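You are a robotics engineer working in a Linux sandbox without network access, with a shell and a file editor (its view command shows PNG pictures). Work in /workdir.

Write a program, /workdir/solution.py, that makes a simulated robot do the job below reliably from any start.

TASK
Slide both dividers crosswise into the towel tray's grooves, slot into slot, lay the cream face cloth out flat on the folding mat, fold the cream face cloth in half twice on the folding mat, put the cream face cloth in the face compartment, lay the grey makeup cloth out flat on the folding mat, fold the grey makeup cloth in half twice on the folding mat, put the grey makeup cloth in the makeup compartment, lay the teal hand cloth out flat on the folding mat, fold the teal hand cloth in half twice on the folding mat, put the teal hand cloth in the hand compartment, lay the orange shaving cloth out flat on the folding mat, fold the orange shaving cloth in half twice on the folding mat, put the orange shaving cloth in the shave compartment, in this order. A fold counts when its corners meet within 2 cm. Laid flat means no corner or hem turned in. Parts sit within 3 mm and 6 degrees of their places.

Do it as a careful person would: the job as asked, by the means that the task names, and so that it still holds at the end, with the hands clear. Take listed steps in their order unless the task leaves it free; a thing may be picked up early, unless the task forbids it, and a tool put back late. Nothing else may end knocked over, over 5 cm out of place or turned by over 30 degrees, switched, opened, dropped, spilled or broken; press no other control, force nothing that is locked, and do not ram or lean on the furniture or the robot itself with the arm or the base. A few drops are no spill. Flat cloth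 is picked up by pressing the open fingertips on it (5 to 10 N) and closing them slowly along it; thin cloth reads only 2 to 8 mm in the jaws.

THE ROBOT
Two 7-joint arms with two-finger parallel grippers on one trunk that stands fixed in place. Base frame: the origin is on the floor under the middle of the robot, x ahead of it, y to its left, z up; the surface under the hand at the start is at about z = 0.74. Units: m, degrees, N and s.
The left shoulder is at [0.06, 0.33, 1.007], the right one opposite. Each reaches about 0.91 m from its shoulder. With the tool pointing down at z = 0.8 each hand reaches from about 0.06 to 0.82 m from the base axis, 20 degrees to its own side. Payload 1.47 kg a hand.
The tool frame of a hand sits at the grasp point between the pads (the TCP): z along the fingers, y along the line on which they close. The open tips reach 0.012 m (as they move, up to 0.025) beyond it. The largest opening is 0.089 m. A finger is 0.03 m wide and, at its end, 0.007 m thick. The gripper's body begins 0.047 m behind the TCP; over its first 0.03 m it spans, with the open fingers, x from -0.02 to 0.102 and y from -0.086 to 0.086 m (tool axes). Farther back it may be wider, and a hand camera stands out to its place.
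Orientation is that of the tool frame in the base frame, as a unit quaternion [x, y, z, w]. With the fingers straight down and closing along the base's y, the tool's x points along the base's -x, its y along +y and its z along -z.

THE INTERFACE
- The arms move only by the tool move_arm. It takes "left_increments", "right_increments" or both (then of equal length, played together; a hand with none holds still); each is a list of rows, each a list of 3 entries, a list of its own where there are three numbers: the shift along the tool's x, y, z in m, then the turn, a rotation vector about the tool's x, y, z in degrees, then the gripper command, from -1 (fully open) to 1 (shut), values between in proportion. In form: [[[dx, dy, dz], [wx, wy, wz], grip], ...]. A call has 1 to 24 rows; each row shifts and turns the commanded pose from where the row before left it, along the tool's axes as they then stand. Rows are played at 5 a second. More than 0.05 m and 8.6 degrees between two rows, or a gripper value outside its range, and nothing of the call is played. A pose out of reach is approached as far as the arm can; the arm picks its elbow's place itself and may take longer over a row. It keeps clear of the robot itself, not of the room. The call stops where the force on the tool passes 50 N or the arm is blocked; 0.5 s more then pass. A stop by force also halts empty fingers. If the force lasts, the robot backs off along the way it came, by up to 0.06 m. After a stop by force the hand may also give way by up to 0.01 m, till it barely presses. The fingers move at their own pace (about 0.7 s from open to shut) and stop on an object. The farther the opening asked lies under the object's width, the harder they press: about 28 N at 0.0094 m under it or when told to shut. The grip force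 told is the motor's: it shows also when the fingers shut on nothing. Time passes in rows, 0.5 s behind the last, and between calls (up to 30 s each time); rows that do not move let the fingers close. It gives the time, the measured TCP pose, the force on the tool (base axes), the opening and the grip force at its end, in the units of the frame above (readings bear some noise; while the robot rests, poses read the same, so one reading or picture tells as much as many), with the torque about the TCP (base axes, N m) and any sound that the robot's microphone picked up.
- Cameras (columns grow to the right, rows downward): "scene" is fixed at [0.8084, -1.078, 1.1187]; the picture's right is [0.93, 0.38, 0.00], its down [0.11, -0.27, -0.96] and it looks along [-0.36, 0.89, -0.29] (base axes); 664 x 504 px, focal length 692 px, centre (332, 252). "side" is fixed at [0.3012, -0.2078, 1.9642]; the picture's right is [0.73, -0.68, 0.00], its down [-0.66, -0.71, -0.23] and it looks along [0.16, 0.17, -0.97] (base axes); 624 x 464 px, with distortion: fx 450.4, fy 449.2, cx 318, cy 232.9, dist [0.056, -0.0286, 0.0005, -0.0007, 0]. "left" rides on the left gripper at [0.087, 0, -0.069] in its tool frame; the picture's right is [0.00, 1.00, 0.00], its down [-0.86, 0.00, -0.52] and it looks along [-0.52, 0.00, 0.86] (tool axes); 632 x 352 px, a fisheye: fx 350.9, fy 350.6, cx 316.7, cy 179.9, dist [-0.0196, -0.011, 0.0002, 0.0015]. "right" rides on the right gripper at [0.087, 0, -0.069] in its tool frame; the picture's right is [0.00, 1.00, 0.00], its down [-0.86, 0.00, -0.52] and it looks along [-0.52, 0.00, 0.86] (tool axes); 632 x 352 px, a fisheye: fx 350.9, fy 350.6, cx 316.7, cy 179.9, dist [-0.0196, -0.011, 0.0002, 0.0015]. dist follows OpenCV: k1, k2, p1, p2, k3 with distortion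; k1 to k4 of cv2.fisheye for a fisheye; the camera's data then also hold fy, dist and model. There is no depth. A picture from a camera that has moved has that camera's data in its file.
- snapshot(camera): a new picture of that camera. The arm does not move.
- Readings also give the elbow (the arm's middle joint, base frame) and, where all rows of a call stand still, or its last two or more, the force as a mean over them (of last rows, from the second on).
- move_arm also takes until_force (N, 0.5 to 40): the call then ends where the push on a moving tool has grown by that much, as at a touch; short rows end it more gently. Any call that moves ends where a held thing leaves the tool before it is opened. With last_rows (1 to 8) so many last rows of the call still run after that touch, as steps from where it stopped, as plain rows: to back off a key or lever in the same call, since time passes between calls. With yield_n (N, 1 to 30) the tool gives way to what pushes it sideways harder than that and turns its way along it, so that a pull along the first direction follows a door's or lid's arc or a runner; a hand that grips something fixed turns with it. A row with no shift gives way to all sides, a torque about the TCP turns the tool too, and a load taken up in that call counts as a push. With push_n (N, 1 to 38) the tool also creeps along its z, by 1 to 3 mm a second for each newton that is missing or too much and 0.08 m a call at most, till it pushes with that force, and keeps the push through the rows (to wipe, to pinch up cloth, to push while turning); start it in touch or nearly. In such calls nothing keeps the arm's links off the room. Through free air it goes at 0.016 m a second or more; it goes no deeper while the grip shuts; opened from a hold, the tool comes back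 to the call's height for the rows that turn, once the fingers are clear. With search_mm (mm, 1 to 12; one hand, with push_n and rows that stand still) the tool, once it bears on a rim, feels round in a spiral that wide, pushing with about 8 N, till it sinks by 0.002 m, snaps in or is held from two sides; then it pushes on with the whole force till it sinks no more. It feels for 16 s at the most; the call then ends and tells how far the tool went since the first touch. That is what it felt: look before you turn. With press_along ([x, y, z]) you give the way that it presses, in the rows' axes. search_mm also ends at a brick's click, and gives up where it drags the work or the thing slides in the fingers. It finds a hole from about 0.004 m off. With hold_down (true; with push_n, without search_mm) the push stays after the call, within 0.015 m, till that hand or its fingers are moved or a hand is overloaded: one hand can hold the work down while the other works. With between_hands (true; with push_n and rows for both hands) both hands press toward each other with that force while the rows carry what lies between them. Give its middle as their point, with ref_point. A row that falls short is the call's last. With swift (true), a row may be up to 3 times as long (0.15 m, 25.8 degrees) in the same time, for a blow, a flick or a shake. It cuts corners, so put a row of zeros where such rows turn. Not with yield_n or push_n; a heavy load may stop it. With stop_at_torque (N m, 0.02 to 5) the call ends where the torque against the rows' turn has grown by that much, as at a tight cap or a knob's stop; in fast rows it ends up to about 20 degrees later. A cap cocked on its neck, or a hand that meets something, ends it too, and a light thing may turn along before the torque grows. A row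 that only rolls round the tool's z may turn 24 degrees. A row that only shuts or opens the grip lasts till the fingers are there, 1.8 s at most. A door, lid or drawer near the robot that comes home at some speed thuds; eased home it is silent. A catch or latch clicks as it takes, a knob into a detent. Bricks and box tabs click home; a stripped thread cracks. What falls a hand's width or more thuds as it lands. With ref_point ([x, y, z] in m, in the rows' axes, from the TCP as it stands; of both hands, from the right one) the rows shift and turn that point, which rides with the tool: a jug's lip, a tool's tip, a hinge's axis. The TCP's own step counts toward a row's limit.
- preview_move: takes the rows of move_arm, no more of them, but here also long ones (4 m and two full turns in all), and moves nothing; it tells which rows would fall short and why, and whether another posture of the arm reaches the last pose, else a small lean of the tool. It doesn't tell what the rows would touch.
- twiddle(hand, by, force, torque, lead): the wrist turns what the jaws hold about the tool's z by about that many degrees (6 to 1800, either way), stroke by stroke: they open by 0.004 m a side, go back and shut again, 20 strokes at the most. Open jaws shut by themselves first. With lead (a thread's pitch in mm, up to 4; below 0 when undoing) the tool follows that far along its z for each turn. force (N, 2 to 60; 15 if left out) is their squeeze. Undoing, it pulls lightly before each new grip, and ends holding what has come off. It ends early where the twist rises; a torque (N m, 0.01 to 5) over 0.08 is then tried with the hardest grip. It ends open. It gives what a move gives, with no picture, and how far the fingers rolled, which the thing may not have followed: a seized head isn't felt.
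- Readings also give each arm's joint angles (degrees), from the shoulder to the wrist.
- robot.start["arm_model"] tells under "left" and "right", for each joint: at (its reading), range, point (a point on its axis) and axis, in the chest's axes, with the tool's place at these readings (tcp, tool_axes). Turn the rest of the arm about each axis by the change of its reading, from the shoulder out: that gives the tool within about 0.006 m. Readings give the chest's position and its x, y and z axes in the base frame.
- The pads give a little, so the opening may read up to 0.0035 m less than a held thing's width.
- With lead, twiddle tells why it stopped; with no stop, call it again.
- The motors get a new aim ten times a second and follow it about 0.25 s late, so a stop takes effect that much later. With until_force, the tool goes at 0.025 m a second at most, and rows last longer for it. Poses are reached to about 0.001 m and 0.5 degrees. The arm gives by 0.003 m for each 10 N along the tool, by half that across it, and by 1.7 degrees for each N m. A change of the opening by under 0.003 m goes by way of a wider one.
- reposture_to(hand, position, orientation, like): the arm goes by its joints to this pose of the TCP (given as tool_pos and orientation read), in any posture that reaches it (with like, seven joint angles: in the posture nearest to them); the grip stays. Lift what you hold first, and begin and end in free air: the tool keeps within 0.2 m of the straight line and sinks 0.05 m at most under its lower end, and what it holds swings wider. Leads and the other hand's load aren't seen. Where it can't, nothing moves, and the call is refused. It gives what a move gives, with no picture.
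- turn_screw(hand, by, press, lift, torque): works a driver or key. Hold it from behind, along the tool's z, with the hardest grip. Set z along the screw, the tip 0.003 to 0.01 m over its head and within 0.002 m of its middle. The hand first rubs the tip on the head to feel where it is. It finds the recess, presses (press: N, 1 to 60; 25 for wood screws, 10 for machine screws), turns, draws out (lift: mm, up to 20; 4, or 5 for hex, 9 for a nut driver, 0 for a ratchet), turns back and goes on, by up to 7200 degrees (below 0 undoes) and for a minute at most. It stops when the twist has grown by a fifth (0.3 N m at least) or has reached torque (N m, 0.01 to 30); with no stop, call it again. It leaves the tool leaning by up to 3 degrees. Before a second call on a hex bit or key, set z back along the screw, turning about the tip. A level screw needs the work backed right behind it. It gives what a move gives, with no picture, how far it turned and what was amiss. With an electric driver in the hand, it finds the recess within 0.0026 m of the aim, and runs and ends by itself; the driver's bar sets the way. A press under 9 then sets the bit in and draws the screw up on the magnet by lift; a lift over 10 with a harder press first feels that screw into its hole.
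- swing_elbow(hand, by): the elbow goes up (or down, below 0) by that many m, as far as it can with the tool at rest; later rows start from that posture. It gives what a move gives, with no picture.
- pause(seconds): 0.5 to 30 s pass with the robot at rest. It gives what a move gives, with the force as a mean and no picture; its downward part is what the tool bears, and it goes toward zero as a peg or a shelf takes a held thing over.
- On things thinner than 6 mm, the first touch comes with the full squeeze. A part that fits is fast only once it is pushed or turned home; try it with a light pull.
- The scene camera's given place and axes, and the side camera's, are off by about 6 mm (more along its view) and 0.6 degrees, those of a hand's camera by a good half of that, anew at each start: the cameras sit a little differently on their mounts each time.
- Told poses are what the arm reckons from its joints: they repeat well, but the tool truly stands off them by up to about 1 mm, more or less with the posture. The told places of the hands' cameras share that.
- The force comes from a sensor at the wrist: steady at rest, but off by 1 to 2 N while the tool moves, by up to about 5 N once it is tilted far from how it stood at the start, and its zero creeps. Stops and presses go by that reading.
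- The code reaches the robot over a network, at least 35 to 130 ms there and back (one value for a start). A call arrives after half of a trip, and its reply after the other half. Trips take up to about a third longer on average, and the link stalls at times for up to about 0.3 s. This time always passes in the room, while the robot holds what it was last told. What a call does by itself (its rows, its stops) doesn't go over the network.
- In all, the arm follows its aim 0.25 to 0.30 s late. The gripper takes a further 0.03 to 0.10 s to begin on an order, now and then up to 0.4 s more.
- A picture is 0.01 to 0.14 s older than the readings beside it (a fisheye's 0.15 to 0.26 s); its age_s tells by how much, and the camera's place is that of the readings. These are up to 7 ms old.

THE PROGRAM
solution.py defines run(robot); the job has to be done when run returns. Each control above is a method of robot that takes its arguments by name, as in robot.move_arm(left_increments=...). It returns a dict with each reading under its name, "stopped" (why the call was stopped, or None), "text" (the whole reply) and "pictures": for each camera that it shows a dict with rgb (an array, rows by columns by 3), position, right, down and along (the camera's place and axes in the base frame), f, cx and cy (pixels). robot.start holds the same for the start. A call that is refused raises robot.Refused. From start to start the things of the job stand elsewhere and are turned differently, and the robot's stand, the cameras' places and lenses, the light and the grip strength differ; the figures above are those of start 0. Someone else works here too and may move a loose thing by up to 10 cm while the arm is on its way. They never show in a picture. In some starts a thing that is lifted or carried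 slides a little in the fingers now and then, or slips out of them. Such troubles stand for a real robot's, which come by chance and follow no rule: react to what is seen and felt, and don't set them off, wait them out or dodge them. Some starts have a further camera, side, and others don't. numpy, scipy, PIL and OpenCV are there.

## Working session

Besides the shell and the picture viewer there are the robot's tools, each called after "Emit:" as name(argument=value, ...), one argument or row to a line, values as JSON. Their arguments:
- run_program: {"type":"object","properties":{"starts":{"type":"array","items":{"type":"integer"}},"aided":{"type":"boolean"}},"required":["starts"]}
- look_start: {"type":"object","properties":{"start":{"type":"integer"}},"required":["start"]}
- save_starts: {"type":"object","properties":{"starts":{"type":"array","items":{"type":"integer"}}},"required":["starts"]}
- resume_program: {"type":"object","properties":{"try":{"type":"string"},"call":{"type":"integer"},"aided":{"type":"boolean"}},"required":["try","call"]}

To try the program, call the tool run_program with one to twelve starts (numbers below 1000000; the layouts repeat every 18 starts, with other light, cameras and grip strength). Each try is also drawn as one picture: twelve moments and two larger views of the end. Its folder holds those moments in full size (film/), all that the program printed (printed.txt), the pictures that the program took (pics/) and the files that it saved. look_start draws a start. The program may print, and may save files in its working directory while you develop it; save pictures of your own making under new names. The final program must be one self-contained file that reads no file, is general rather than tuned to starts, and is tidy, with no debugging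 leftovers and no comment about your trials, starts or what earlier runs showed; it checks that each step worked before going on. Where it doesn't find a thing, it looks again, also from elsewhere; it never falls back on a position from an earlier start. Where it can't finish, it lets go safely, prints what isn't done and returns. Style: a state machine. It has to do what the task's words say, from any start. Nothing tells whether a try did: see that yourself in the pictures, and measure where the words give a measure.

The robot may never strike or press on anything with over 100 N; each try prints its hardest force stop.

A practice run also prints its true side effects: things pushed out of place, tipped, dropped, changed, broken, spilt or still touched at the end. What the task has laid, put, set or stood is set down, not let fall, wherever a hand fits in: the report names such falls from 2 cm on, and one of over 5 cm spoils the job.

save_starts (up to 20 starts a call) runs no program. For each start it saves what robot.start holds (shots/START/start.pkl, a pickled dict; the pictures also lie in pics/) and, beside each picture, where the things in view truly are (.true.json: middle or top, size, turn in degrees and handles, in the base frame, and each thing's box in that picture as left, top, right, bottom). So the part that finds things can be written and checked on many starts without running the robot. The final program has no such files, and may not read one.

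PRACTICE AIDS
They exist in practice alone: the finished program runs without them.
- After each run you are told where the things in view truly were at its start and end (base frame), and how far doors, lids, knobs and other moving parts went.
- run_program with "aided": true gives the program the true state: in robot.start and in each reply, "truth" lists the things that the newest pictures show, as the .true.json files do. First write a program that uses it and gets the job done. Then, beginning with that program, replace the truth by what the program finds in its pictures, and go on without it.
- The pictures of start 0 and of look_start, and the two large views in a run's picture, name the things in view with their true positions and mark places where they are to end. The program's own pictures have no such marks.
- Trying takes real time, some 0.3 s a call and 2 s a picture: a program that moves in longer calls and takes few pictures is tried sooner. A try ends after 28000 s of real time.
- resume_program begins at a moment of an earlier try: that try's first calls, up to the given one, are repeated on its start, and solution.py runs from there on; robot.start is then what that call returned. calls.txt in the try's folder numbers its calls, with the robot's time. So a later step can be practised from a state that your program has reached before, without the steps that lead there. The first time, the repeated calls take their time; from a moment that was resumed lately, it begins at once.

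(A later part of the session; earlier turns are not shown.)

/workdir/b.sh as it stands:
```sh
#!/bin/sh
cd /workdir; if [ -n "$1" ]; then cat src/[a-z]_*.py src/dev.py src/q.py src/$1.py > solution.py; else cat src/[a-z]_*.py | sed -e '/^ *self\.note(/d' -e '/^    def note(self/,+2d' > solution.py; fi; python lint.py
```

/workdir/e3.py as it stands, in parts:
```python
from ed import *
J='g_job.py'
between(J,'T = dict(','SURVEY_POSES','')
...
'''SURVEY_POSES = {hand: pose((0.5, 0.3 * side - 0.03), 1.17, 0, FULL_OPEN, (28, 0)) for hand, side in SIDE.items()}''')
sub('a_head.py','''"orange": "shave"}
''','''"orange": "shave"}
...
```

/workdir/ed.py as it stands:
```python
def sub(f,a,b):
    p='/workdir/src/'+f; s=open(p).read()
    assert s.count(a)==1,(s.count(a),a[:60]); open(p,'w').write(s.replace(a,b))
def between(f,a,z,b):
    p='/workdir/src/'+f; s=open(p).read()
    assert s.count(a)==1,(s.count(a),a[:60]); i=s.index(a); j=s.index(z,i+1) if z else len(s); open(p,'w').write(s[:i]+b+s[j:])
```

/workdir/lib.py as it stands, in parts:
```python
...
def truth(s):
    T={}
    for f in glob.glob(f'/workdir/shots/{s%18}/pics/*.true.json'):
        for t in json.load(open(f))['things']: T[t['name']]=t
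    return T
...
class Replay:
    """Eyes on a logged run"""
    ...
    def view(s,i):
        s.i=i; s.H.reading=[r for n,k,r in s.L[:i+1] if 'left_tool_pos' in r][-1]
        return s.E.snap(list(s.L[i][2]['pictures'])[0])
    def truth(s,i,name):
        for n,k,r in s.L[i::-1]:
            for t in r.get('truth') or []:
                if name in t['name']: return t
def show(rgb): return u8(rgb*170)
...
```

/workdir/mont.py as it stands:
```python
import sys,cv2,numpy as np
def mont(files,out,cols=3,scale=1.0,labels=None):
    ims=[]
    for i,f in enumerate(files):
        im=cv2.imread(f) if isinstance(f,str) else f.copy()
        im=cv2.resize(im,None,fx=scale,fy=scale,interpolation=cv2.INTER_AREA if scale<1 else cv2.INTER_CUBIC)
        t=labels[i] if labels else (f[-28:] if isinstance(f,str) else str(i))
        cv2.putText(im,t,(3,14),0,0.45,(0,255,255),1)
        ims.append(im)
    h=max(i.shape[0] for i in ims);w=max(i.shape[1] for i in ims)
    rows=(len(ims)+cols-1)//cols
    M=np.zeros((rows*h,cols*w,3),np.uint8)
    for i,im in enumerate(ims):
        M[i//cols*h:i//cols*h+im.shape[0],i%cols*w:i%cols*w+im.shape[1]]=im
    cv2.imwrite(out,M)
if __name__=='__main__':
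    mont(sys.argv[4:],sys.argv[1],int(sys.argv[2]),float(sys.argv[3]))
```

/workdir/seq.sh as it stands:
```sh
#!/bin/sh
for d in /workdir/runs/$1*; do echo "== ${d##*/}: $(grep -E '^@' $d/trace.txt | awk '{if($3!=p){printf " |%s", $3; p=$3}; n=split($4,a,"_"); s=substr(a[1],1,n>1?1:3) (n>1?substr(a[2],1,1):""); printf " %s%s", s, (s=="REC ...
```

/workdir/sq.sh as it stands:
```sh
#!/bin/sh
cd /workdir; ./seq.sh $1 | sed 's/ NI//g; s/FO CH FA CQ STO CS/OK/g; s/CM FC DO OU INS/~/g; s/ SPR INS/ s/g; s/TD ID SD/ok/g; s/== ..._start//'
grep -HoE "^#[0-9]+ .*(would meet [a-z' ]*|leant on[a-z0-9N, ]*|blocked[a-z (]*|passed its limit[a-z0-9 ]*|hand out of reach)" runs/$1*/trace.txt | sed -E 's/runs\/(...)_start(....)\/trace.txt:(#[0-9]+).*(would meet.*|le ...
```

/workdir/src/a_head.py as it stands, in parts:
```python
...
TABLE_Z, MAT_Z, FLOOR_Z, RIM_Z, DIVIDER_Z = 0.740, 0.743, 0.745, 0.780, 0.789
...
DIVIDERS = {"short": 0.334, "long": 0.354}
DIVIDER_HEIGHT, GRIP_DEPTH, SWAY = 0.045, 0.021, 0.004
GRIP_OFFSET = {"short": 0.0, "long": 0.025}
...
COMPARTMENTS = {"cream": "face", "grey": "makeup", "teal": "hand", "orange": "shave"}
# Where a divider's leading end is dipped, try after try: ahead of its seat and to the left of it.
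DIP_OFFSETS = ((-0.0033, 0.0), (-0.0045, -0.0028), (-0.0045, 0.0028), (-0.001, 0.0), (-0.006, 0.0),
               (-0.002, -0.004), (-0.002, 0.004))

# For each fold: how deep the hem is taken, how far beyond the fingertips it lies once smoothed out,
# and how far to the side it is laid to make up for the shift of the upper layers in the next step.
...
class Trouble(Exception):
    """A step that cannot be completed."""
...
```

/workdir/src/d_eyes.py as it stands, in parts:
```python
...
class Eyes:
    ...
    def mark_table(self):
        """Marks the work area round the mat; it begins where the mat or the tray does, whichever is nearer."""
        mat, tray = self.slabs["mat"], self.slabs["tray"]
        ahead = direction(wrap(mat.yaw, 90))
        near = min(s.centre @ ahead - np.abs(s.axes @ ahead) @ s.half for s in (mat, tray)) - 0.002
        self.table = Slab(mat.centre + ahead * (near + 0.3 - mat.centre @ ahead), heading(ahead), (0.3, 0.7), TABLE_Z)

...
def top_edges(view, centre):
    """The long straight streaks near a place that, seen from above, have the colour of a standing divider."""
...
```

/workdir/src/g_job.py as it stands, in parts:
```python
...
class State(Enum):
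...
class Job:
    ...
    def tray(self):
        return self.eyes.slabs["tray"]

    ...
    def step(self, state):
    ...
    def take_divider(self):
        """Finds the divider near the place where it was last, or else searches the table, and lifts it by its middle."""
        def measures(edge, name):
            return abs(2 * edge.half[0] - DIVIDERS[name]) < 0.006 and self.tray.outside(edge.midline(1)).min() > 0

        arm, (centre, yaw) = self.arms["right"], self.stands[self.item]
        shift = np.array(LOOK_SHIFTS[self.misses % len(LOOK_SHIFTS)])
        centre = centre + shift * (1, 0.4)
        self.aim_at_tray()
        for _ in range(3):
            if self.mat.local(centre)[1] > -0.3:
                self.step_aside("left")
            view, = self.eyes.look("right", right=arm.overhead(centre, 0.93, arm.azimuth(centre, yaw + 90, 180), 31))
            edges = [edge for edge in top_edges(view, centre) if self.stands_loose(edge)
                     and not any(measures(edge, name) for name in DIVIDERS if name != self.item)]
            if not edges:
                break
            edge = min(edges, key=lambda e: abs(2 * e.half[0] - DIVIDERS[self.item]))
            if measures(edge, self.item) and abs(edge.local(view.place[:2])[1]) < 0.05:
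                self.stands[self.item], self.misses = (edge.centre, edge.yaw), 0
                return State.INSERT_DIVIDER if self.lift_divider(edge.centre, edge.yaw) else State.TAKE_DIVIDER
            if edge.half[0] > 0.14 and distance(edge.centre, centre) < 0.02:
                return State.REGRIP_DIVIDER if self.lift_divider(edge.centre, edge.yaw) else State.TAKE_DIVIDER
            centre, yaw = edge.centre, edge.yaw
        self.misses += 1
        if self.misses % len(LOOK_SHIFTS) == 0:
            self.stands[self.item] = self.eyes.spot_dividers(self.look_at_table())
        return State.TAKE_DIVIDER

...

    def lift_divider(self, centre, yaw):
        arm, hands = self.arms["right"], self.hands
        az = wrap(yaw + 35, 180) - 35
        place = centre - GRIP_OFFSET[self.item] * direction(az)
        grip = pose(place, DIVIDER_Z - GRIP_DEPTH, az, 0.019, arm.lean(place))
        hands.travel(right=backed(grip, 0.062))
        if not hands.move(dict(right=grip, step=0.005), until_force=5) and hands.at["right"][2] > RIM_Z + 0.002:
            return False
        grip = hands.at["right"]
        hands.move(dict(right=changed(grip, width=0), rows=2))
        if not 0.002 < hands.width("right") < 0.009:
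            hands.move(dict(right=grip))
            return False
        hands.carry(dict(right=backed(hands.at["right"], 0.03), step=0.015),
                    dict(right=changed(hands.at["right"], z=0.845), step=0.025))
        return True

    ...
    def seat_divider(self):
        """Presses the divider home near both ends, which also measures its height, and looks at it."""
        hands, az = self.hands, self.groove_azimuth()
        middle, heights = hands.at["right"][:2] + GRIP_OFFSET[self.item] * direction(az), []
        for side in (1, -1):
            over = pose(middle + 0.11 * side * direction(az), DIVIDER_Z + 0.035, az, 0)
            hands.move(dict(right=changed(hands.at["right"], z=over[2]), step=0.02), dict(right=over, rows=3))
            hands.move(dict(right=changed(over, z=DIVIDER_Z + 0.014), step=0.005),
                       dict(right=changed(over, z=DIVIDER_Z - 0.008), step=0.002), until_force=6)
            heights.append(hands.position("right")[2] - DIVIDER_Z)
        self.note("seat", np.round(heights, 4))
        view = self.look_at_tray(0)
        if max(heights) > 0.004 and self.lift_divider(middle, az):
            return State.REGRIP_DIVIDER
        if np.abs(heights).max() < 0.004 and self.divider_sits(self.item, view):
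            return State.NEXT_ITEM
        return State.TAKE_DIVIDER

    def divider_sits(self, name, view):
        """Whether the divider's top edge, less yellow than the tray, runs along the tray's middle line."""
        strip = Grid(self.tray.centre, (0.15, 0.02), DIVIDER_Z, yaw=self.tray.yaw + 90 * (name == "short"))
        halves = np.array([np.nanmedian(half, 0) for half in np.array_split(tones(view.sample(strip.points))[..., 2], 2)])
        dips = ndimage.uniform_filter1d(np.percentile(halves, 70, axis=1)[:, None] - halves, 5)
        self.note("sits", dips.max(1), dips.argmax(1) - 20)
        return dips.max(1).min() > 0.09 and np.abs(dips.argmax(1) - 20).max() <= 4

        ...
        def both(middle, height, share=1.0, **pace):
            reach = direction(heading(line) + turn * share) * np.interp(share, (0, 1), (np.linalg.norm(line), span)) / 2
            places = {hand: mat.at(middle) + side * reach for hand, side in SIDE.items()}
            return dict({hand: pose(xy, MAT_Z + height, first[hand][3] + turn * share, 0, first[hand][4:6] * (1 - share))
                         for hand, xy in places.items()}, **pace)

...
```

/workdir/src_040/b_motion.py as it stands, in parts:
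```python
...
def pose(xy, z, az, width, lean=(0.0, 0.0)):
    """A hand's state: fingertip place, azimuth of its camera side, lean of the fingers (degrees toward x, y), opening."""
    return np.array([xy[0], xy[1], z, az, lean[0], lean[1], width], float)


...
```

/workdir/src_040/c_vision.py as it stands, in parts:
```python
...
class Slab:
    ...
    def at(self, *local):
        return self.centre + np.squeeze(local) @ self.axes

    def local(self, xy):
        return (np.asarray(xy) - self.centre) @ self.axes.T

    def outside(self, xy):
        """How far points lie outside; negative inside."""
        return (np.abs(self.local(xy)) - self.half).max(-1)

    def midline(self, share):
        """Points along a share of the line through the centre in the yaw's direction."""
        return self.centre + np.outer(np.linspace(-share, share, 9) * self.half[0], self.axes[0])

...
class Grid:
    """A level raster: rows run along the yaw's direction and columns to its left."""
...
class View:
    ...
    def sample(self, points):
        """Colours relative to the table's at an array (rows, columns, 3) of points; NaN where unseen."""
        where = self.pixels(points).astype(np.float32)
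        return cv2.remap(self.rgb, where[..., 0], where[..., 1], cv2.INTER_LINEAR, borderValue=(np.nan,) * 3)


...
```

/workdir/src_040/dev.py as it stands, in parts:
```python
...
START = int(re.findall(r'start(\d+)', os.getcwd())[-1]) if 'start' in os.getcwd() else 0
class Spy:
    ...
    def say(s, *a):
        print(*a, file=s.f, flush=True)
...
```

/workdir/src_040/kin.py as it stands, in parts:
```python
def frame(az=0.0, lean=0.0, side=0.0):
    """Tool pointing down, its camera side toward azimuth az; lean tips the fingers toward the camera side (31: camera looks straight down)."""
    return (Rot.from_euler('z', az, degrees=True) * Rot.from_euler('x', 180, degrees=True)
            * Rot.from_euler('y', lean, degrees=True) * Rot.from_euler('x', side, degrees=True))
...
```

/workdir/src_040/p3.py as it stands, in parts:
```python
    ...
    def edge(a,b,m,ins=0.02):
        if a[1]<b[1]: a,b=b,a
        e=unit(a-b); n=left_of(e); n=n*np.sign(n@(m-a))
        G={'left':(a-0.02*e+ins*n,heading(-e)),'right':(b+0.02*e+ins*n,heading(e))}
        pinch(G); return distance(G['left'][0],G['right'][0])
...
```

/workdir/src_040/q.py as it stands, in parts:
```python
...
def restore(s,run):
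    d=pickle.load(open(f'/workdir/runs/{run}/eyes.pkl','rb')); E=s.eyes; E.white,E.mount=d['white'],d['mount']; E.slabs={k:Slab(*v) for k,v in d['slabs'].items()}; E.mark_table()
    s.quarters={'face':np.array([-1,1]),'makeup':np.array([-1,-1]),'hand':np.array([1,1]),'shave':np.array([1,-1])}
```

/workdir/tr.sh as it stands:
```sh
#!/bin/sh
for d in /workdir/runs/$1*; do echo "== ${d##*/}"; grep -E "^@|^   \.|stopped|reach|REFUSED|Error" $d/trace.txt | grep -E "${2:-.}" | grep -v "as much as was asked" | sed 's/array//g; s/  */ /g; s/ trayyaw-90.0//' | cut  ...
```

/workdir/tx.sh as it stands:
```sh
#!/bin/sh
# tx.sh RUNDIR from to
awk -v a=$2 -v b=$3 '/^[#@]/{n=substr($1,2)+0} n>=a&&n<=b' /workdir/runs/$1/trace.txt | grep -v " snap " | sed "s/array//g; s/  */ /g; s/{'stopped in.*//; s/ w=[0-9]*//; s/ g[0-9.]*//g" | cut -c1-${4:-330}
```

```bash
cd /workdir && ./tr.sh 045 'trial|dip|down|Error' 150 | sed -E 's/ \. //; s/\| \[.*\] yaw/y/; s/ trayyaw.*//; s/(down [0-9.-]*) \[[^]]*\]/\1/' | awk '/^trial|^==/{printf "\n"} {printf "%s ; ",$0}'
```

```text
== 045_start3173 ; dip True [-0.03 -0.04 0. ] y-90.0 tilt5 ; down 0.0004 y-90.0 tilt0 ; 
trial -0.005 0.0025 [-1.5 1.5] [ 0.479 -0.342] 0.75 ; dip False [-0.02 -0.04 0.01] y1.0 tilt4 ; 
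trial -0.005 0.004 [0.4 1.2] [ 0.479 -0.342] 0.56 ; dip True [-0.02 0.03 -0.16] y1.0 tilt5 ; down 0.0026 y1.0 tilt0 ; 
trial -0.0035 0.0025 [-0.8 1.2] [ 0.486 -0.346] 1.33 ; dip True [ 0.1 0.07 -0.02] y1.0 tilt5 ; down 0.0031 y1.0 tilt0 ; 
trial -0.0035 0.004 [-0.4 0.6] [ 0.491 -0.348] 1.66 ; dip True [-0.01 0.01 -0.1 ] y2.0 tilt5 ; down 0.0025 y2.0 tilt0 ; 
trial 0.0035 0.0025 [-0.3 -0.2] [ 0.491 -0.351] 1.57 ; dip True [-0.04 -0.4 -0.05] y2.0 tilt1 ; 
trial 0.0035 0.004 [-0.5 0.7] [ 0.491 -0.351] 1.56 ; dip False [ 0.04 -0.27 0.18] y3.0 tilt3 ; 
trial 0.005 0.0025 [0.2 1.1] [ 0.491 -0.351] 1.75 ; dip True [ 0.06 -0.06 0.08] y2.0 tilt5 ; down 0.0293 y2.0 tilt3 ; 
trial 0.005 0.004 [-0.4 0.6] [ 0.4915 -0.3515] 1.31 ; dip False [-0.02 0.02 0.15] y3.0 tilt4 ; 
trial 0 0.0025 [-0.2 0.5] [ 0.4902 -0.354 ] 0.99 ; dip True [ 0.02 -0.05 -0.07] y1.0 tilt3 ; down 0.0029 y1.0 tilt0 ; 
trial 0 0.004 [-0.9 0.9] [ 0.492 -0.352] 1.13 ; dip True [-0.07 0.01 -0.11] y1.0 tilt4 ; down 0.0063 y1.0 tilt1 ; 
== 045_start3176 ; dip True [-0.01 0.01 0.01] y-90.0 tilt5 ; down 0.0013 y-90.0 tilt0 ; 
trial -0.005 0.0025 [0.4 0.1] [ 0.5305 -0.3445] 0.33 ; dip False [ 0.06 -0.07 0.12] y1.0 tilt5 ; 
trial -0.005 0.004 [0.7 0.2] [ 0.5305 -0.3455] 0.16 ; 
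trial -0.0035 0.0025 [0.6 0.8] [ 0.5305 -0.3455] 0.16 ; dip True [0.03 0.03 0. ] y0.0 tilt5 ; down 0.0022 y0.0 tilt0 ; 
trial -0.0035 0.004 [0.5 0.3] [ 0.536 -0.349] 0.27 ; dip True [-0.05 -0.01 -0.13] y0.0 tilt5 ; down 0.0022 y1.0 tilt0 ; 
trial 0.0035 0.0025 [0.8 0.3] [ 0.541 -0.3525] 0.68 ; dip True [-0.06 -0.27 0.01] y1.0 tilt1 ; 
trial 0.0035 0.004 [ 0.6 -0.3] [ 0.541 -0.3525] 0.69 ; dip True [-0.05 -0.31 0.06] y1.0 tilt1 ; 
trial 0.005 0.0025 [ 0.5 -0.1] [ 0.541 -0.3525] 0.74 ; dip True [ 0.03 -0.4 0.03] y1.0 tilt1 ; 
trial 0.005 0.004 [0.4 0.2] [ 0.541 -0.3525] 0.67 ; dip True [-0.02 -0.45 -0.11] y1.0 tilt1 ; 
trial 0 0.0025 [ 0.6 -0.5] [ 0.541 -0.3525] 0.7 ; dip True [-0.03 0.05 -0.04] y1.0 tilt5 ; down 0.0021 y1.0 tilt0 ; 
== 045_start3180 ; dip True [-0.11 -0.02 -0.03] y-89.0 tilt0 ; down 0.0349 y-89.0 tilt0 ; dip True [ 0.04 -0.01 -0.02] y-89.0 tilt3 ; down 0.0021 y-89.0 tilt0 ; 
trial -0.005 0.0025 [0.5 2.7] [ 0.4785 -0.348 ] 1.4 ; dip True [-0.05 0.01 -0.13] y1.0 tilt5 ; down 0.0026 y2.0 tilt0 ; 
trial -0.005 0.004 [1.4 3.4] [ 0.4823 -0.351 ] 2.05 ; dip True [ 0.03 0.09 -0.05] y2.0 tilt5 ; down 0.0023 y2.0 tilt0 ; 
trial -0.0035 0.0025 [0.9 3.9] [ 0.49 -0.3535] 2.81 ; dip True [-0.06 -0.14 -0.1 ] y3.0 tilt1 ; down 0.0081 y2.0 tilt1 ; 
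trial -0.0035 0.004 [1.2 2.5] [ 0.491 -0.351] 2.17 ; dip False [0.08 0.01 0.05] y3.0 tilt1 ; 
trial 0.0035 0.0025 [1.1 2.5] [ 0.491 -0.352] 2.08 ; dip False [-0.01 -0.06 -0.02] y2.0 tilt2 ; 
trial 0.0035 0.004 [0.5 3. ] [ 0.491 -0.352] 2.21 ; dip True [ 0.03 -0.06 0.05] y3.0 tilt5 ; down 0.0255 y3.0 tilt3 ; 
trial 0.005 0.0025 [1. 2.1] [ 0.4915 -0.3515] 1.57 ; dip True [-0.05 0.02 0.01] y2.0 tilt5 ; down 0.0263 y2.0 tilt4 ; 
trial 0.005 0.004 [0.9 2.6] [ 0.492 -0.351] 1.39 ; dip True [0. 0.03 0.06] y2.0 tilt5 ; down 0.0279 y2.0 tilt4 ; 
trial 0 0.0025 [0.8 2.2] [ 0.4925 -0.3505] 0.99 ; dip True [-0.06 -0.17 0.14] y2.0 tilt1 ; 
trial 0 0.004 [0.6 3.4] [ 0.4925 -0.3505] 1.08 ; dip True [-0.02 -0.19 0.03] y2.0 tilt1 ; dip True [-0.03 -0.16 0.07] y2.0 tilt1 ; dip True [ 0.01 -0.32 -0.11] y1.0 tilt1 ; dip True [-0.09 -0.29 -0.02] y1.0 tilt1 ; dip True [ 0. -0.15 0.04] y1.0 tilt1 ; dip True [-0.03 -0.31 -0.11] y1.0 tilt1 ; dip True [-0.11 -0.03 -0.04] y1.0 tilt1 ; down 0.0228 y2.0 tilt4 ; dip False [ 0. 0.05 -0.01] y1.0 tilt2 ; dip True [-0.02 -0.29 -0.12] y1.0 tilt1 ; dip True [-0.12 -0.12 0. ] y1.0 tilt1 ; down 0.0225 y1.0 tilt5 ; dip True [-0.13 -0.12 -0.03] y1.0 tilt1 ; down 0.0227 y1.0 tilt5 ; dip True [-0.03 -0.26 -0.1 ] y1.0 tilt1 ; dip True [-0.1 -0.16 -0.05] y1.0 tilt1 ; dip True [-0.07 0. -0.04] y1.0 tilt1 ; down 0.0224 y1.0 tilt5 ; dip True [ 0. -0.15 0.02] y2.0 tilt1 ; dip True [-0.04 -0.28 -0.09] y1.0 tilt0 ; 
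== 045_start3181 ; dip True [-0.04 0.04 0. ] y-89.0 tilt5 ; down 0.0057 y-90.0 tilt0 ; 
trial -0.005 0.0025 [1. 1.1] [ 0.481 -0.346] 0.56 ; dip True [-0.01 -0.03 0.16] y1.0 tilt5 ; down 0.0014 y1.0 tilt0 ; 
trial -0.005 0.004 [0.7 1. ] [ 0.4875 -0.3505] 0.65 ; dip True [ 0.01 -0.02 0.1 ] y1.0 tilt5 ; down 0.002 y1.0 tilt0 ; 
trial -0.0035 0.0025 [0.9 1.5] [ 0.4925 -0.3555] 0.72 ; dip True [-0.02 0.02 0.01] y1.0 tilt5 ; down 0.0064 y0.0 tilt0 ; 
trial -0.0035 0.004 [0.3 1. ] [ 0.493 -0.356] 0.46 ; dip True [ 0. -0.02 -0.09] y0.0 tilt5 ; down 0.013 y0.0 tilt0 ; 
trial 0.0035 0.0025 [1.5 1.4] [ 0.4925 -0.3585] 0.09 ; dip False [-0.02 -0.1 0.11] y1.0 tilt0 ; 
trial 0.0035 0.004 [2. 0.7] [ 0.4925 -0.3585] 0.14 ; dip True [ 0.02 -0.32 0.16] y1.0 tilt1 ; 
trial 0.005 0.0025 [1.5 0.7] [ 0.4925 -0.3585] 0.18 ; dip True [ 0.02 -0.36 -0.01] y0.0 tilt1 ; 
trial 0.005 0.004 [1.2 1.4] [ 0.4925 -0.3585] 0.12 ; 
```

```bash
cd /workdir
./sq.sh 045_start3181 | tail -c 300; ./sq.sh 045_start3176 | tail -c 300; grep -E "^@" runs/045_start3181/trace.txt | tail -12 | cut -c1-130;  grep -E "^@" runs/045_start3176/trace.txt | tail -12 | cut -c1-130; grep -c "left the tool" runs/045*/trace.txt
```

```text
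3181:  |short SUR ok |long TD ID REC@55 RD@60 TD ID REC@76 RD@82 TD ID REC@98 RD@104 TD ID REC@120 RD@126 TD ID RD@149 TD ID RD@169 TD ID RD@188 TD ID REC@199 TD TD TD TD TD TD TD TD TD
3176:  |short SUR ok |long TD ID RD@55 TD ID REC@69 TD RD@90 TD ID REC@106 RD@111 TD ID REC@127 RD@132 TD ID RD@151 TD ID RD@173 TD ID RD@195 TD ID RD@217 TD ID REC@233 RD@236 REC@236 TD TD TD TD TD TD TD TD TD
@198 t=438 long TAKE_DIVIDER -> INSERT_DIVIDER [-44.5 439.5  74.5] yaw-89.0 tilt0 trayyaw-90.0
@199 t=442 long INSERT_DIVIDER -> RECOVER [-23.5   2.5  34.5] yaw-89.0 tilt0 trayyaw-90.0
@199 t=442 long RECOVER -> TAKE_DIVIDER [-23.5   2.5  34.5] yaw-89.0 tilt0 trayyaw-90.0
@210 t=454 long TAKE_DIVIDER -> TAKE_DIVIDER [-23.5   2.5  34.5] yaw-89.0 tilt0 trayyaw-90.0
@221 t=466 long TAKE_DIVIDER -> TAKE_DIVIDER [-23.5   2.5  34.5] yaw-89.0 tilt0 trayyaw-90.0
@232 t=478 long TAKE_DIVIDER -> TAKE_DIVIDER [-23.5   2.5  34.5] yaw-89.0 tilt0 trayyaw-90.0
@246 t=494 long TAKE_DIVIDER -> TAKE_DIVIDER [-23.5   2.5  34.5] yaw-89.0 tilt0 trayyaw-90.0
@257 t=506 long TAKE_DIVIDER -> TAKE_DIVIDER [-23.5   2.5  34.5] yaw-89.0 tilt0 trayyaw-90.0
@268 t=518 long TAKE_DIVIDER -> TAKE_DIVIDER [-23.5   2.5  34.5] yaw-89.0 tilt0 trayyaw-90.0
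@279 t=530 long TAKE_DIVIDER -> TAKE_DIVIDER [-23.5   2.5  34.5] yaw-89.0 tilt0 trayyaw-90.0
@290 t=542 long TAKE_DIVIDER -> TAKE_DIVIDER [-23.5   2.5  34.5] yaw-89.0 tilt0 trayyaw-90.0
@301 t=554 long TAKE_DIVIDER -> TAKE_DIVIDER [-23.5   2.5  34.5] yaw-89.0 tilt0 trayyaw-90.0
@233 t=519 long RECOVER -> REGRIP_DIVIDER [ 1.5  0.5 -0.5] yaw1.0 tilt0 trayyaw-89.0
@236 t=528 long REGRIP_DIVIDER -> RECOVER [-22.5  34.5  19.5] yaw-89.0 tilt6 trayyaw-89.0
@236 t=528 long RECOVER -> TAKE_DIVIDER [-22.5  34.5  19.5] yaw-89.0 tilt6 trayyaw-89.0
@248 t=545 long TAKE_DIVIDER -> TAKE_DIVIDER [-22.5  34.5  19.5] yaw-89.0 tilt6 trayyaw-89.0
@260 t=562 long TAKE_DIVIDER -> TAKE_DIVIDER [-22.5  34.5  19.5] yaw-89.0 tilt6 trayyaw-89.0
@272 t=578 long TAKE_DIVIDER -> TAKE_DIVIDER [-22.5  34.5  19.5] yaw-89.0 tilt6 trayyaw-89.0
@284 t=595 long TAKE_DIVIDER -> TAKE_DIVIDER [-22.5  34.5  19.5] yaw-89.0 tilt6 trayyaw-89.0
@296 t=612 long TAKE_DIVIDER -> TAKE_DIVIDER [-22.5  34.5  19.5] yaw-89.0 tilt6 trayyaw-89.0
@308 t=629 long TAKE_DIVIDER -> TAKE_DIVIDER [-22.5  34.5  19.5] yaw-89.0 tilt6 trayyaw-89.0
@320 t=647 long TAKE_DIVIDER -> TAKE_DIVIDER [-22.5  34.5  19.5] yaw-89.0 tilt6 trayyaw-89.0
@332 t=664 long TAKE_DIVIDER -> TAKE_DIVIDER [-22.5  34.5  19.5] yaw-89.0 tilt6 trayyaw-89.0
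@344 t=682 long TAKE_DIVIDER -> TAKE_DIVIDER [-22.5  34.5  19.5] yaw-89.0 tilt6 trayyaw-89.0
runs/045_start3173/trace.txt:0
runs/045_start3176/trace.txt:2
runs/045_start3180/trace.txt:0
runs/045_start3181/trace.txt:1
```

```bash
cd /workdir && ./tx.sh 045_start3181 199 210 150; grep -n "snap" runs/045_start3181/trace.txt | grep -E "#20[0-9]|#210" | cut -c1-70; cat > t50.py <<'E'
from lib import *
ims=[];labs=[]
for run,rng in (('045_start3181',range(203,222)),('045_start3176',range(241,249))):
    R=Replay(run); R.E.mark_table()
    for i in rng:
        if R.L[i][0]!='snapshot' or R.L[i][1]['camera']!='right': continue
        v=R.view(i); t=R.truth(i,'long')
        if v.place[2]>1.1: continue
        c=v.place[:2]; E=top_edges(v,c)
        print(run,i,v.place.round(3),t['centre'],[(e.centre.round(3).tolist(),round(e.yaw),round(2*e.half[0],3)) for e in E])
        g=Grid(np.array(t['centre'][:2]),.22,DIVIDER_Z); im=show(v.sample(g.points))
        for e in E:
            q=(g.frame.local(e.midline(1)[[0,-1]])+.22)*1e3; cv2.line(im,*[(int(p[1]),int(p[0])) for p in q],(0,255,0),1)
        ims.append(im[::-1,::-1].copy()); labs.append(f'{run[-4:]} {i}')
mont([ims[0],ims[1],ims[-1]],'v/a.png',3,1.0,[labs[0],labs[1],labs[-1]])
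E
python t50.py
```

```text
#199 move t=441.5 l=24 r=24 L[0.4358,0.4712,1.0417] F[-0.7,-0.1,-0.1] w0.089 R[0.4703,-0.3524,0.8684] F[-0.1,0.1,-0.2] w0.0 stopped in row 16 (right h
@199 t=442 long INSERT_DIVIDER -> RECOVER [-23.5 2.5 34.5] yaw-89.0 tilt0 trayyaw-90.0
@199 t=442 long RECOVER -> TAKE_DIVIDER [-23.5 2.5 34.5] yaw-89.0 tilt0 trayyaw-90.0
#200 move t=444.1 l=10 r=10 swift=True L[0.4931,-0.0523,1.0108] F[-0.8,-0.2,-0.3] w0.089 R[0.4683,-0.3568,1.0509] F[-0.2,0.0,-0.1] w0.089 
#203 move t=445.7 r=4 swift=True R[0.4298,-0.3757,0.9403] F[0.3,-0.1,0.0] w0.089 
#205 move t=447.2 r=4 swift=True R[0.4237,-0.3184,0.9405] F[-0.1,-0.3,-0.2] w0.089 
#207 move t=448.5 r=3 swift=True R[0.4246,-0.3625,0.9404] F[0.1,0.2,-0.2] w0.089 
#209 move t=450.9 r=8 swift=True R[0.4709,-0.3293,0.8553] F[0.0,-0.2,-0.3] w0.0192 
#210 move t=453.8 r=13 until_force=5 R[0.4702,-0.3297,0.8071] F[0.0,0.3,0.7] w0.0192 stopped in row 12 (right hand): the force on the tool changed by 
@210 t=454 long TAKE_DIVIDER -> TAKE_DIVIDER [-23.5 2.5 34.5] yaw-89.0 tilt0 trayyaw-90.0
263:#201 snap t=444.1 w=1 camera=right  
264:#202 snap t=444.1 w=1 camera=left  
266:#204 snap t=445.7 w=1 camera=right  
268:#206 snap t=447.2 w=1 camera=right  
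270:#208 snap t=448.5 w=1 camera=right  
045_start3181 204 [ 0.464 -0.35   1.042] [0.469, -0.356, 0.802] [([0.494, -0.357], 90, np.float64(0.336)), ([0.47, -0.316], 91, np.float64(0.335))]
045_start3181 206 [ 0.466 -0.311  1.042] [0.469, -0.356, 0.802] [([0.471, -0.358], 91, np.float64(0.406)), ([0.494, -0.357], 90, np.float64(0.334))]
045_start3181 208 [ 0.467 -0.356  1.042] [0.469, -0.356, 0.802] [([0.471, -0.354], 91, np.float64(0.413)), ([0.494, -0.357], 90, np.float64(0.335))]
045_start3181 215 [ 0.463 -0.349  1.041] [0.469, -0.356, 0.802] [([0.47, -0.314], 91, np.float64(0.33)), ([0.494, -0.357], 90, np.float64(0.335))]
045_start3181 217 [ 0.466 -0.309  1.043] [0.469, -0.356, 0.802] [([0.471, -0.357], 91, np.float64(0.403)), ([0.494, -0.357], 90, np.float64(0.334))]
045_start3181 219 [ 0.466 -0.356  1.042] [0.469, -0.356, 0.802] [([0.47, -0.355], 91, np.float64(0.414)), ([0.494, -0.357], 90, np.float64(0.334))]
045_start3176 242 [ 0.498 -0.09   1.049] [0.519, -0.319, 0.787] [([0.521, -0.241], 91, np.float64(0.198)), ([0.543, -0.264], 91, np.float64(0.153))]
045_start3176 244 [ 0.512 -0.241  1.051] [0.519, -0.319, 0.787] [([0.521, -0.31], 91, np.float64(0.363)), ([0.544, -0.339], 91, np.float64(0.305))]
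045_start3176 246 [ 0.511 -0.31   1.05 ] [0.519, -0.319, 0.787] [([0.521, -0.312], 91, np.float64(0.395)), ([0.544, -0.353], 91, np.float64(0.335))]
```

View /workdir/v/a.png

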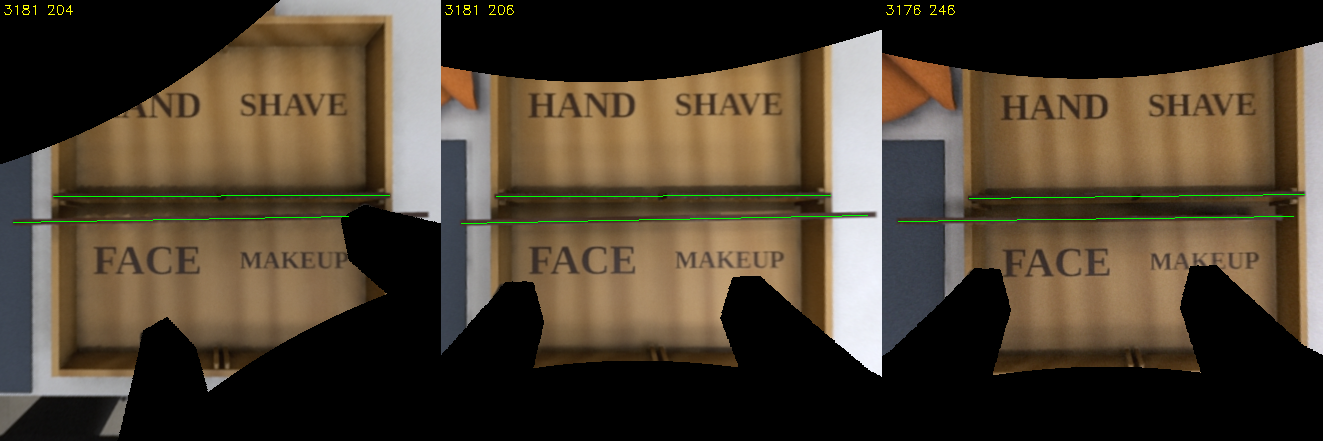

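```bash
cd /workdir && python - <<'E'
from ed import *
sub('g_job.py','''                return State.REGRIP_DIVIDER if self.lift_divider(edge.centre, edge.yaw) else State.TAKE_DIVIDER
''','''                # A divider that stands on the tray's rim is nearer to the camera and so looks too long.
                rise = np.clip((view.place[2] - DIVIDER_Z) * (1 - DIVIDERS[self.item] / 2 / edge.half[0]), 0, 0.04)
                return State.REGRIP_DIVIDER if self.lift_divider(edge.centre, edge.yaw, rise) else State.TAKE_DIVIDER
''')
sub('g_job.py','def lift_divider(self, centre, yaw):','def lift_divider(self, centre, yaw, rise=0.0):')
sub('g_job.py','grip = pose(place, DIVIDER_Z - GRIP_DEPTH, az,','grip = pose(place, DIVIDER_Z + rise - GRIP_DEPTH, az,')
sub('g_job.py','and hands.at["right"][2] > RIM_Z + 0.002:','and hands.at["right"][2] > grip[2] + 0.014:')
sub('a_head.py','SWAY = 0.045, 0.021, 0.004','SWAY = 0.045, 0.021, 0.003')
E
cat > src/x5.py <<'E'
class Exp(Dev):
    LIMIT=450; SNAP=()
    def __init__(s,r): super().__init__(r); s.todo=s.todo[:1]; s.plan=[(a,.003) for a in (-.006,.003,-.0045,.0045,-.003,.0015)]
    def review(s): return State.DONE
    def note(s,*a):
        super().note(*a)
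        if a[0]=='down' and s.plan: raise Interrupted
    def insert_divider(s):
        global DIP_OFFSETS,SWAY
        s.visits.clear()
        if not s.plan: raise Trouble('end')
        a,SWAY=s.plan.pop(0); DIP_OFFSETS=((-.0033,a),)
        c=np.mean([s.robot.truth(n+' comp')['top'][:2] for n in COMPARTMENTS.values()],0)
        s.robot.say('   . trial',a,SWAY,((s.tray.centre-c)*1e3).round(1),c,round(s.tray.yaw,2))
        return super().insert_divider()
E
./b.sh x5
```

```text
built ok 1703 lines
```

Emit:
run_program(
  starts=[3169,3174,3141],
  aided=true,
)

```text
start 3169: the program ran to its end; ended at 343 s after 159 calls; force stops 0; side effects: none; picture: runs/046_start3169/film.png
truly, at the start (base frame, m): short tray divider middle [0.645, -0.32, 0.766], turned -90.0 degrees; long tray divider middle [0.685, -0.32, 0.766], turned -90.0 degrees; cream face cloth middle [0.315, 0.419, 0.76], its own corners [[0.241, 0.363, 0.743], [0.326, 0.382, 0.743], [0.4, 0.372, 0.75], [0.267, 0.539, 0.749]], 37% lying open; folding mat top [0.365, 0.1, 0.743], turned -90.0 degrees; face compartment top [0.339, -0.205, 0.745], turned -90.0 degrees; grey makeup cloth middle [0.6, 0.478, 0.76], its own corners [[0.653, 0.403, 0.743], [0.637, 0.492, 0.743], [0.637, 0.569, 0.744], [0.485, 0.431, 0.748]], 37% lying open; makeup compartment top [0.339, -0.376, 0.745], turned -90.0 degrees; teal hand cloth middle [0.65, 0.234, 0.757], its own corners [[0.654, 0.325, 0.743], [0.709, 0.24, 0.743], [0.524, 0.165, 0.744], [0.746, 0.165, 0.744]], 38% lying open; hand compartment top [0.52, -0.205, 0.745], turned -90.0 degrees; orange shaving cloth middle [0.621, -0.004, 0.759], its own corners [[0.566, 0.079, 0.743], [0.588, -0.021, 0.742], [0.585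, -0.096, 0.746], [0.741, 0.049, 0.747]], 37% lying open; shave compartment top [0.52, -0.376, 0.745], turned -90.0 degrees; bamboo towel tray middle [0.43, -0.29, 0.76], turned -90.0 degrees
truly, at the end (base frame, m): short tray divider middle [0.425, -0.302, 0.767], turned -90.0 degrees; long tray divider middle [0.685, -0.32, 0.766], turned -90.0 degrees; cream face cloth middle [0.315, 0.419, 0.76], its own corners [[0.241, 0.363, 0.743], [0.326, 0.382, 0.743], [0.4, 0.372, 0.75], [0.267, 0.539, 0.749]], 37% lying open; folding mat top [0.365, 0.1, 0.743], turned -90.0 degrees; face compartment top [0.334, -0.216, 0.745], turned -90.0 degrees; grey makeup cloth middle [0.6, 0.478, 0.76], its own corners [[0.653, 0.403, 0.743], [0.637, 0.492, 0.743], [0.637, 0.569, 0.744], [0.485, 0.431, 0.748]], 37% lying open; makeup compartment top [0.334, -0.387, 0.745], turned -90.0 degrees; teal hand cloth middle [0.65, 0.234, 0.757], its own corners [[0.654, 0.325, 0.743], [0.709, 0.24, 0.743], [0.524, 0.165, 0.744], [0.746, 0.165, 0.744]], 38% lying open; hand compartment top [0.515, -0.216, 0.745], turned -90.0 degrees; orange shaving cloth middle [0.621, -0.004, 0.759], its own corners [[0.566, 0.079, 0.743], [0.588, -0.021, 0.742], [0.585, -0.096, 0.746], [0.741, 0.049, 0.747]], 37% lying open; shave compartment top [0.515, -0.387, 0.745], turned -90.0 degrees; bamboo towel tray middle [0.425, -0.301, 0.76], turned -90.0 degrees
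wall 310 began 05:20:38

start 3174: the program ran to its end; ended at 286 s after 134 calls; force stops 0; side effects: none; picture: runs/046_start3174/film.png
truly, at the start (base frame, m): short tray divider middle [0.695, -0.37, 0.766], turned -90.0 degrees; long tray divider middle [0.735, -0.37, 0.766], turned -90.0 degrees; cream face cloth middle [0.379, 0.375, 0.76], its own corners [[0.305, 0.316, 0.743], [0.398, 0.337, 0.742], [0.469, 0.337, 0.747], [0.328, 0.493, 0.747]], 37% lying open; folding mat top [0.415, 0.05, 0.743], turned -90.0 degrees; face compartment top [0.389, -0.255, 0.745], turned -90.0 degrees; grey makeup cloth middle [0.667, 0.405, 0.758], its own corners [[0.722, 0.332, 0.743], [0.743, 0.43, 0.744], [0.726, 0.495, 0.743], [0.543, 0.369, 0.748]], 40% lying open; makeup compartment top [0.389, -0.426, 0.745], turned -90.0 degrees; teal hand cloth middle [0.699, 0.193, 0.763], its own corners [[0.702, 0.278, 0.745], [0.76, 0.186, 0.747], [0.577, 0.157, 0.743], [0.696, 0.222, 0.784]], 25% lying open; hand compartment top [0.57, -0.255, 0.745], turned -90.0 degrees; orange shaving cloth middle [0.68, -0.044, 0.759], its own corners [[0.616, 0.023, 0.745], [0.635, -0.066, 0.743], [0.637, -0.133, 0.744], [0.798, 0.009, 0.747]], 36% lying open; shave compartment top [0.57, -0.426, 0.745], turned -90.0 degrees; bamboo towel tray middle [0.48, -0.34, 0.76], turned -90.0 degrees
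truly, at the end (base frame, m): short tray divider middle [0.477, -0.355, 0.767], turned -90.0 degrees; long tray divider middle [0.735, -0.37, 0.766], turned -90.0 degrees; cream face cloth middle [0.379, 0.375, 0.76], its own corners [[0.305, 0.316, 0.743], [0.398, 0.337, 0.742], [0.469, 0.337, 0.747], [0.328, 0.493, 0.747]], 37% lying open; folding mat top [0.415, 0.05, 0.743], turned -90.0 degrees; face compartment top [0.386, -0.269, 0.745], turned -90.0 degrees; grey makeup cloth middle [0.667, 0.405, 0.758], its own corners [[0.722, 0.332, 0.743], [0.743, 0.43, 0.744], [0.726, 0.495, 0.743], [0.543, 0.369, 0.748]], 40% lying open; makeup compartment top [0.386, -0.44, 0.745], turned -90.0 degrees; teal hand cloth middle [0.699, 0.193, 0.763], its own corners [[0.702, 0.278, 0.745], [0.76, 0.186, 0.747], [0.577, 0.157, 0.743], [0.696, 0.222, 0.784]], 25% lying open; hand compartment top [0.567, -0.268, 0.745], turned -90.0 degrees; orange shaving cloth middle [0.68, -0.044, 0.759], its own corners [[0.616, 0.023, 0.745], [0.635, -0.066, 0.743], [0.637, -0.133, 0.744], [0.798, 0.009, 0.747]], 36% lying open; shave compartment top [0.567, -0.439, 0.745], turned -90.0 degrees; bamboo towel tray middle [0.476, -0.354, 0.76], turned -90.0 degrees
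wall 260 began 05:20:36

start 3141: the program ran to its end; ended at 288 s after 134 calls; force stops 0; side effects: none; picture: runs/046_start3141/film.png
truly, at the start (base frame, m): short tray divider middle [0.695, -0.27, 0.766], turned -90.0 degrees; long tray divider middle [0.735, -0.27, 0.766], turned -90.0 degrees; cream face cloth middle [0.368, 0.463, 0.76], its own corners [[0.298, 0.405, 0.743], [0.392, 0.389, 0.744], [0.458, 0.413, 0.743], [0.321, 0.581, 0.747]], 37% lying open; folding mat top [0.415, 0.15, 0.743], turned -90.0 degrees; face compartment top [0.389, -0.155, 0.745], turned -90.0 degrees; grey makeup cloth middle [0.67, 0.499, 0.76], its own corners [[0.735, 0.417, 0.743], [0.707, 0.519, 0.743], [0.696, 0.594, 0.745], [0.547, 0.455, 0.749]], 35% lying open; makeup compartment top [0.389, -0.325, 0.745], turned -90.0 degrees; teal hand cloth middle [0.693, 0.275, 0.767], its own corners [[0.703, 0.355, 0.744], [0.749, 0.265, 0.743], [0.568, 0.242, 0.744], [0.679, 0.318, 0.791]], 24% lying open; hand compartment top [0.57, -0.155, 0.745], turned -90.0 degrees; orange shaving cloth middle [0.646, 0.04, 0.759], its own corners [[0.585, 0.119, 0.743], [0.601, 0.024, 0.743], [0.6, -0.051, 0.745], [0.772, 0.082, 0.749]], 39% lying open; shave compartment top [0.57, -0.325, 0.745], turned -90.0 degrees; bamboo towel tray middle [0.48, -0.24, 0.76], turned -90.0 degrees
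truly, at the end (base frame, m): short tray divider middle [0.483, -0.257, 0.767], turned -89.0 degrees; long tray divider middle [0.735, -0.27, 0.766], turned -90.0 degrees; cream face cloth middle [0.368, 0.463, 0.76], its own corners [[0.298, 0.405, 0.743], [0.392, 0.389, 0.744], [0.458, 0.413, 0.743], [0.321, 0.581, 0.747]], 37% lying open; folding mat top [0.415, 0.15, 0.743], turned -90.0 degrees; face compartment top [0.391, -0.172, 0.745], turned -89.0 degrees; grey makeup cloth middle [0.67, 0.499, 0.76], its own corners [[0.735, 0.417, 0.743], [0.707, 0.519, 0.743], [0.696, 0.594, 0.745], [0.547, 0.455, 0.749]], 35% lying open; makeup compartment top [0.394, -0.343, 0.745], turned -89.0 degrees; teal hand cloth middle [0.693, 0.275, 0.767], its own corners [[0.703, 0.355, 0.744], [0.749, 0.265, 0.743], [0.568, 0.242, 0.744], [0.679, 0.318, 0.791]], 24% lying open; hand compartment top [0.572, -0.169, 0.745], turned -89.0 degrees; orange shaving cloth middle [0.646, 0.04, 0.759], its own corners [[0.585, 0.119, 0.743], [0.601, 0.024, 0.743], [0.6, -0.051, 0.745], [0.772, 0.082, 0.749]], 39% lying open; shave compartment top [0.575, -0.34, 0.745], turned -89.0 degrees; bamboo towel tray middle [0.483, -0.256, 0.76], turned -89.0 degrees
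wall 270 began 05:20:37
```

```bash
cd /workdir && ./tr.sh 046 'trial|dip|down|Error' 150 | sed -E 's/ \. //; s/\| \[.*\] yaw/y/; s/ trayyaw.*//; s/(down [0-9.-]*) \[[^]]*\]/\1/' | awk '/^trial|^==/{printf "\n"} {printf "%s ; ",$0}'
```

```text
== 046_start3141 ; 
trial -0.006 0.003 [-1.5 1.3] [ 0.4795 -0.24 ] 0.3 ; dip True [ 0.03 -0.02 -0.04] y-90.0 tilt4 ; down 0.0012 y-90.0 tilt1 ; 
trial 0.003 0.003 [-1.7 0.3] [ 0.484 -0.245] 0.78 ; dip True [-0.01 0. -0.01] y-89.0 tilt3 ; down 0.0033 y-89.0 tilt0 ; 
trial -0.0045 0.003 [-2.4 1.5] [ 0.4845 -0.251 ] 1.1 ; dip True [-0.27 0.05 0.01] y-88.0 tilt1 ; 
trial 0.0045 0.003 [-2.1 1.3] [ 0.4845 -0.251 ] 1.0 ; dip True [-0.2 0.05 -0.03] y-89.0 tilt1 ; 
trial -0.003 0.003 [-2. 0.7] [ 0.4845 -0.251 ] 0.96 ; dip False [-0.06 -0.02 0.04] y-89.0 tilt1 ; 
trial 0.0015 0.003 [-1.8 1.1] [ 0.4845 -0.2505] 1.02 ; dip True [ 0.01 -0.01 0. ] y-89.0 tilt5 ; down 0.0028 y-89.0 tilt0 ; 
== 046_start3169 ; 
trial -0.006 0.003 [0.7 0.5] [ 0.4295 -0.2905] 0.06 ; dip True [-0.26 0.04 -0.08] y-90.0 tilt0 ; 
trial 0.003 0.003 [0.9 0.9] [ 0.4295 -0.2905] -0.07 ; dip True [-0.02 0.11 0.04] y-90.0 tilt0 ; down 0.0366 y-90.0 tilt0 ; 
trial -0.0045 0.003 [0.3 0.5] [ 0.4295 -0.2905] 0.06 ; dip True [ 0.01 -0.05 0.18] y-89.0 tilt4 ; down 0.0027 y-90.0 tilt0 ; 
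trial 0.0045 0.003 [-0.3 0.1] [ 0.425 -0.294] -0.3 ; dip False [-0.08 -0.01 -0.01] y-90.0 tilt0 ; 
trial -0.003 0.003 [0.5 0.1] [ 0.425 -0.294] -0.25 ; dip True [ 0.02 -0.01 0.06] y-90.0 tilt5 ; down 0.008 y-90.0 tilt0 ; 
trial 0.0015 0.003 [0.4 0.3] [ 0.4225 -0.297 ] -0.13 ; dip True [ 0.01 0.04 -0.02] y-90.0 tilt4 ; down 0.0019 y-90.0 tilt0 ; 
== 046_start3174 ; 
trial -0.006 0.003 [1. 0.9] [ 0.4795 -0.3405] 0.17 ; dip True [-0.27 -0.02 -0.09] y-90.0 tilt0 ; 
trial 0.003 0.003 [1.3 1.4] [ 0.4795 -0.3405] 0.11 ; dip True [-0.26 0.03 0.08] y-89.0 tilt1 ; 
trial -0.0045 0.003 [1.3 1.1] [ 0.4795 -0.3405] 0.15 ; dip True [-0.02 -0.01 0.09] y-90.0 tilt4 ; down 0.003 y-90.0 tilt0 ; 
trial 0.0045 0.003 [0.8 1.6] [ 0.477 -0.3465] 0.3 ; dip True [-0.25 0.16 0.14] y-89.0 tilt1 ; 
trial -0.003 0.003 [0.8 0.6] [ 0.477 -0.3465] 0.25 ; dip True [-0.01 -0.07 0.08] y-89.0 tilt5 ; down 0.0018 y-90.0 tilt0 ; 
trial 0.0015 0.003 [0.9 0.3] [ 0.474 -0.35 ] 0.31 ; dip True [ 0. -0.01 -0.01] y-90.0 tilt4 ; down 0.0018 y-90.0 tilt0 ; 
```

```bash
cd /workdir
python - <<'E'
from ed import *
between('a_head.py','DIP_OFFSETS = ','# For each fold:','''DIP_OFFSETS = ((-0.0033, -0.0016), (-0.004, -0.0045), (-0.004, 0.001), (-0.001, -0.0016), (-0.006, -0.0016),
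               (-0.002, -0.006), (-0.002, 0.002))

''')
sub('g_job.py','''        if max(heights) > 0.004 and self.lift_divider(middle, az):
            return State.REGRIP_DIVIDER
        if np.abs(heights).max() < 0.004 and self.divider_sits(self.item, view):
            return State.NEXT_ITEM
        return State.TAKE_DIVIDER
''','''        if np.abs(heights).max() < 0.004 and self.divider_sits(self.item, view):
            return State.NEXT_ITEM
        self.stands[self.item] = middle, az
        return State.REGRIP_DIVIDER if max(heights) > -0.004 and self.lift_divider(middle, az) else State.TAKE_DIVIDER
''')
sub('g_job.py','''        def measures(edge, name):
            return abs(2 * edge.half[0] - DIVIDERS[name]) < 0.006 and self.tray.outside(edge.midline(1)).min() > 0
''','''        def over_tray(edge):
            return self.tray.outside(edge.midline(1)).min() < 0

        def measures(edge, name):
            return abs(2 * edge.half[0] - DIVIDERS[name]) < 0.006 and not over_tray(edge)
''')
sub('g_job.py','''                rise = np.clip((view.place[2] - DIVIDER_Z) * (1 - DIVIDERS[self.item] / 2 / edge.half[0]), 0, 0.04)
                return State.REGRIP_DIVIDER if self.lift_divider(edge.centre, edge.yaw, rise) else State.TAKE_DIVIDER
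''','''                rise = (view.place[2] - DIVIDER_Z) * (1 - DIVIDERS[self.item] / 2 / edge.half[0]) * over_tray(edge)
                taken = self.lift_divider(edge.centre, edge.yaw, np.clip(rise, 0, RIM_Z - TABLE_Z))
                return State.REGRIP_DIVIDER if taken else State.TAKE_DIVIDER
''')
E
cat > src/x4.py <<'E'
class Exp(Dev):
    LIMIT=900; SNAP=()
    def run(s):
        restore(s,f'045_start{START}'); s.todo=['long']; state=State.RECOVER
        while state is not State.NEXT_ITEM: state=s.step(state)
E
grep -n -A3 "DIP_OFFSETS =" src/a_head.py; ./b.sh x4; sed -n '198,201p' runs/045_start3181/calls.txt | cut -c1-160
```

```text
27:DIP_OFFSETS = ((-0.0033, -0.0016), (-0.004, -0.0045), (-0.004, 0.001), (-0.001, -0.0016), (-0.006, -0.0016),
28-               (-0.002, -0.006), (-0.002, 0.002))
29-
30-# For each fold: how deep the hem is taken, how far beyond the fingertips it lies once smoothed out,
built ok 1696 lines
198 437.8 s move_arm
199 441.5 s move_arm
200 444.1 s move_arm
201 444.1 s snapshot
```

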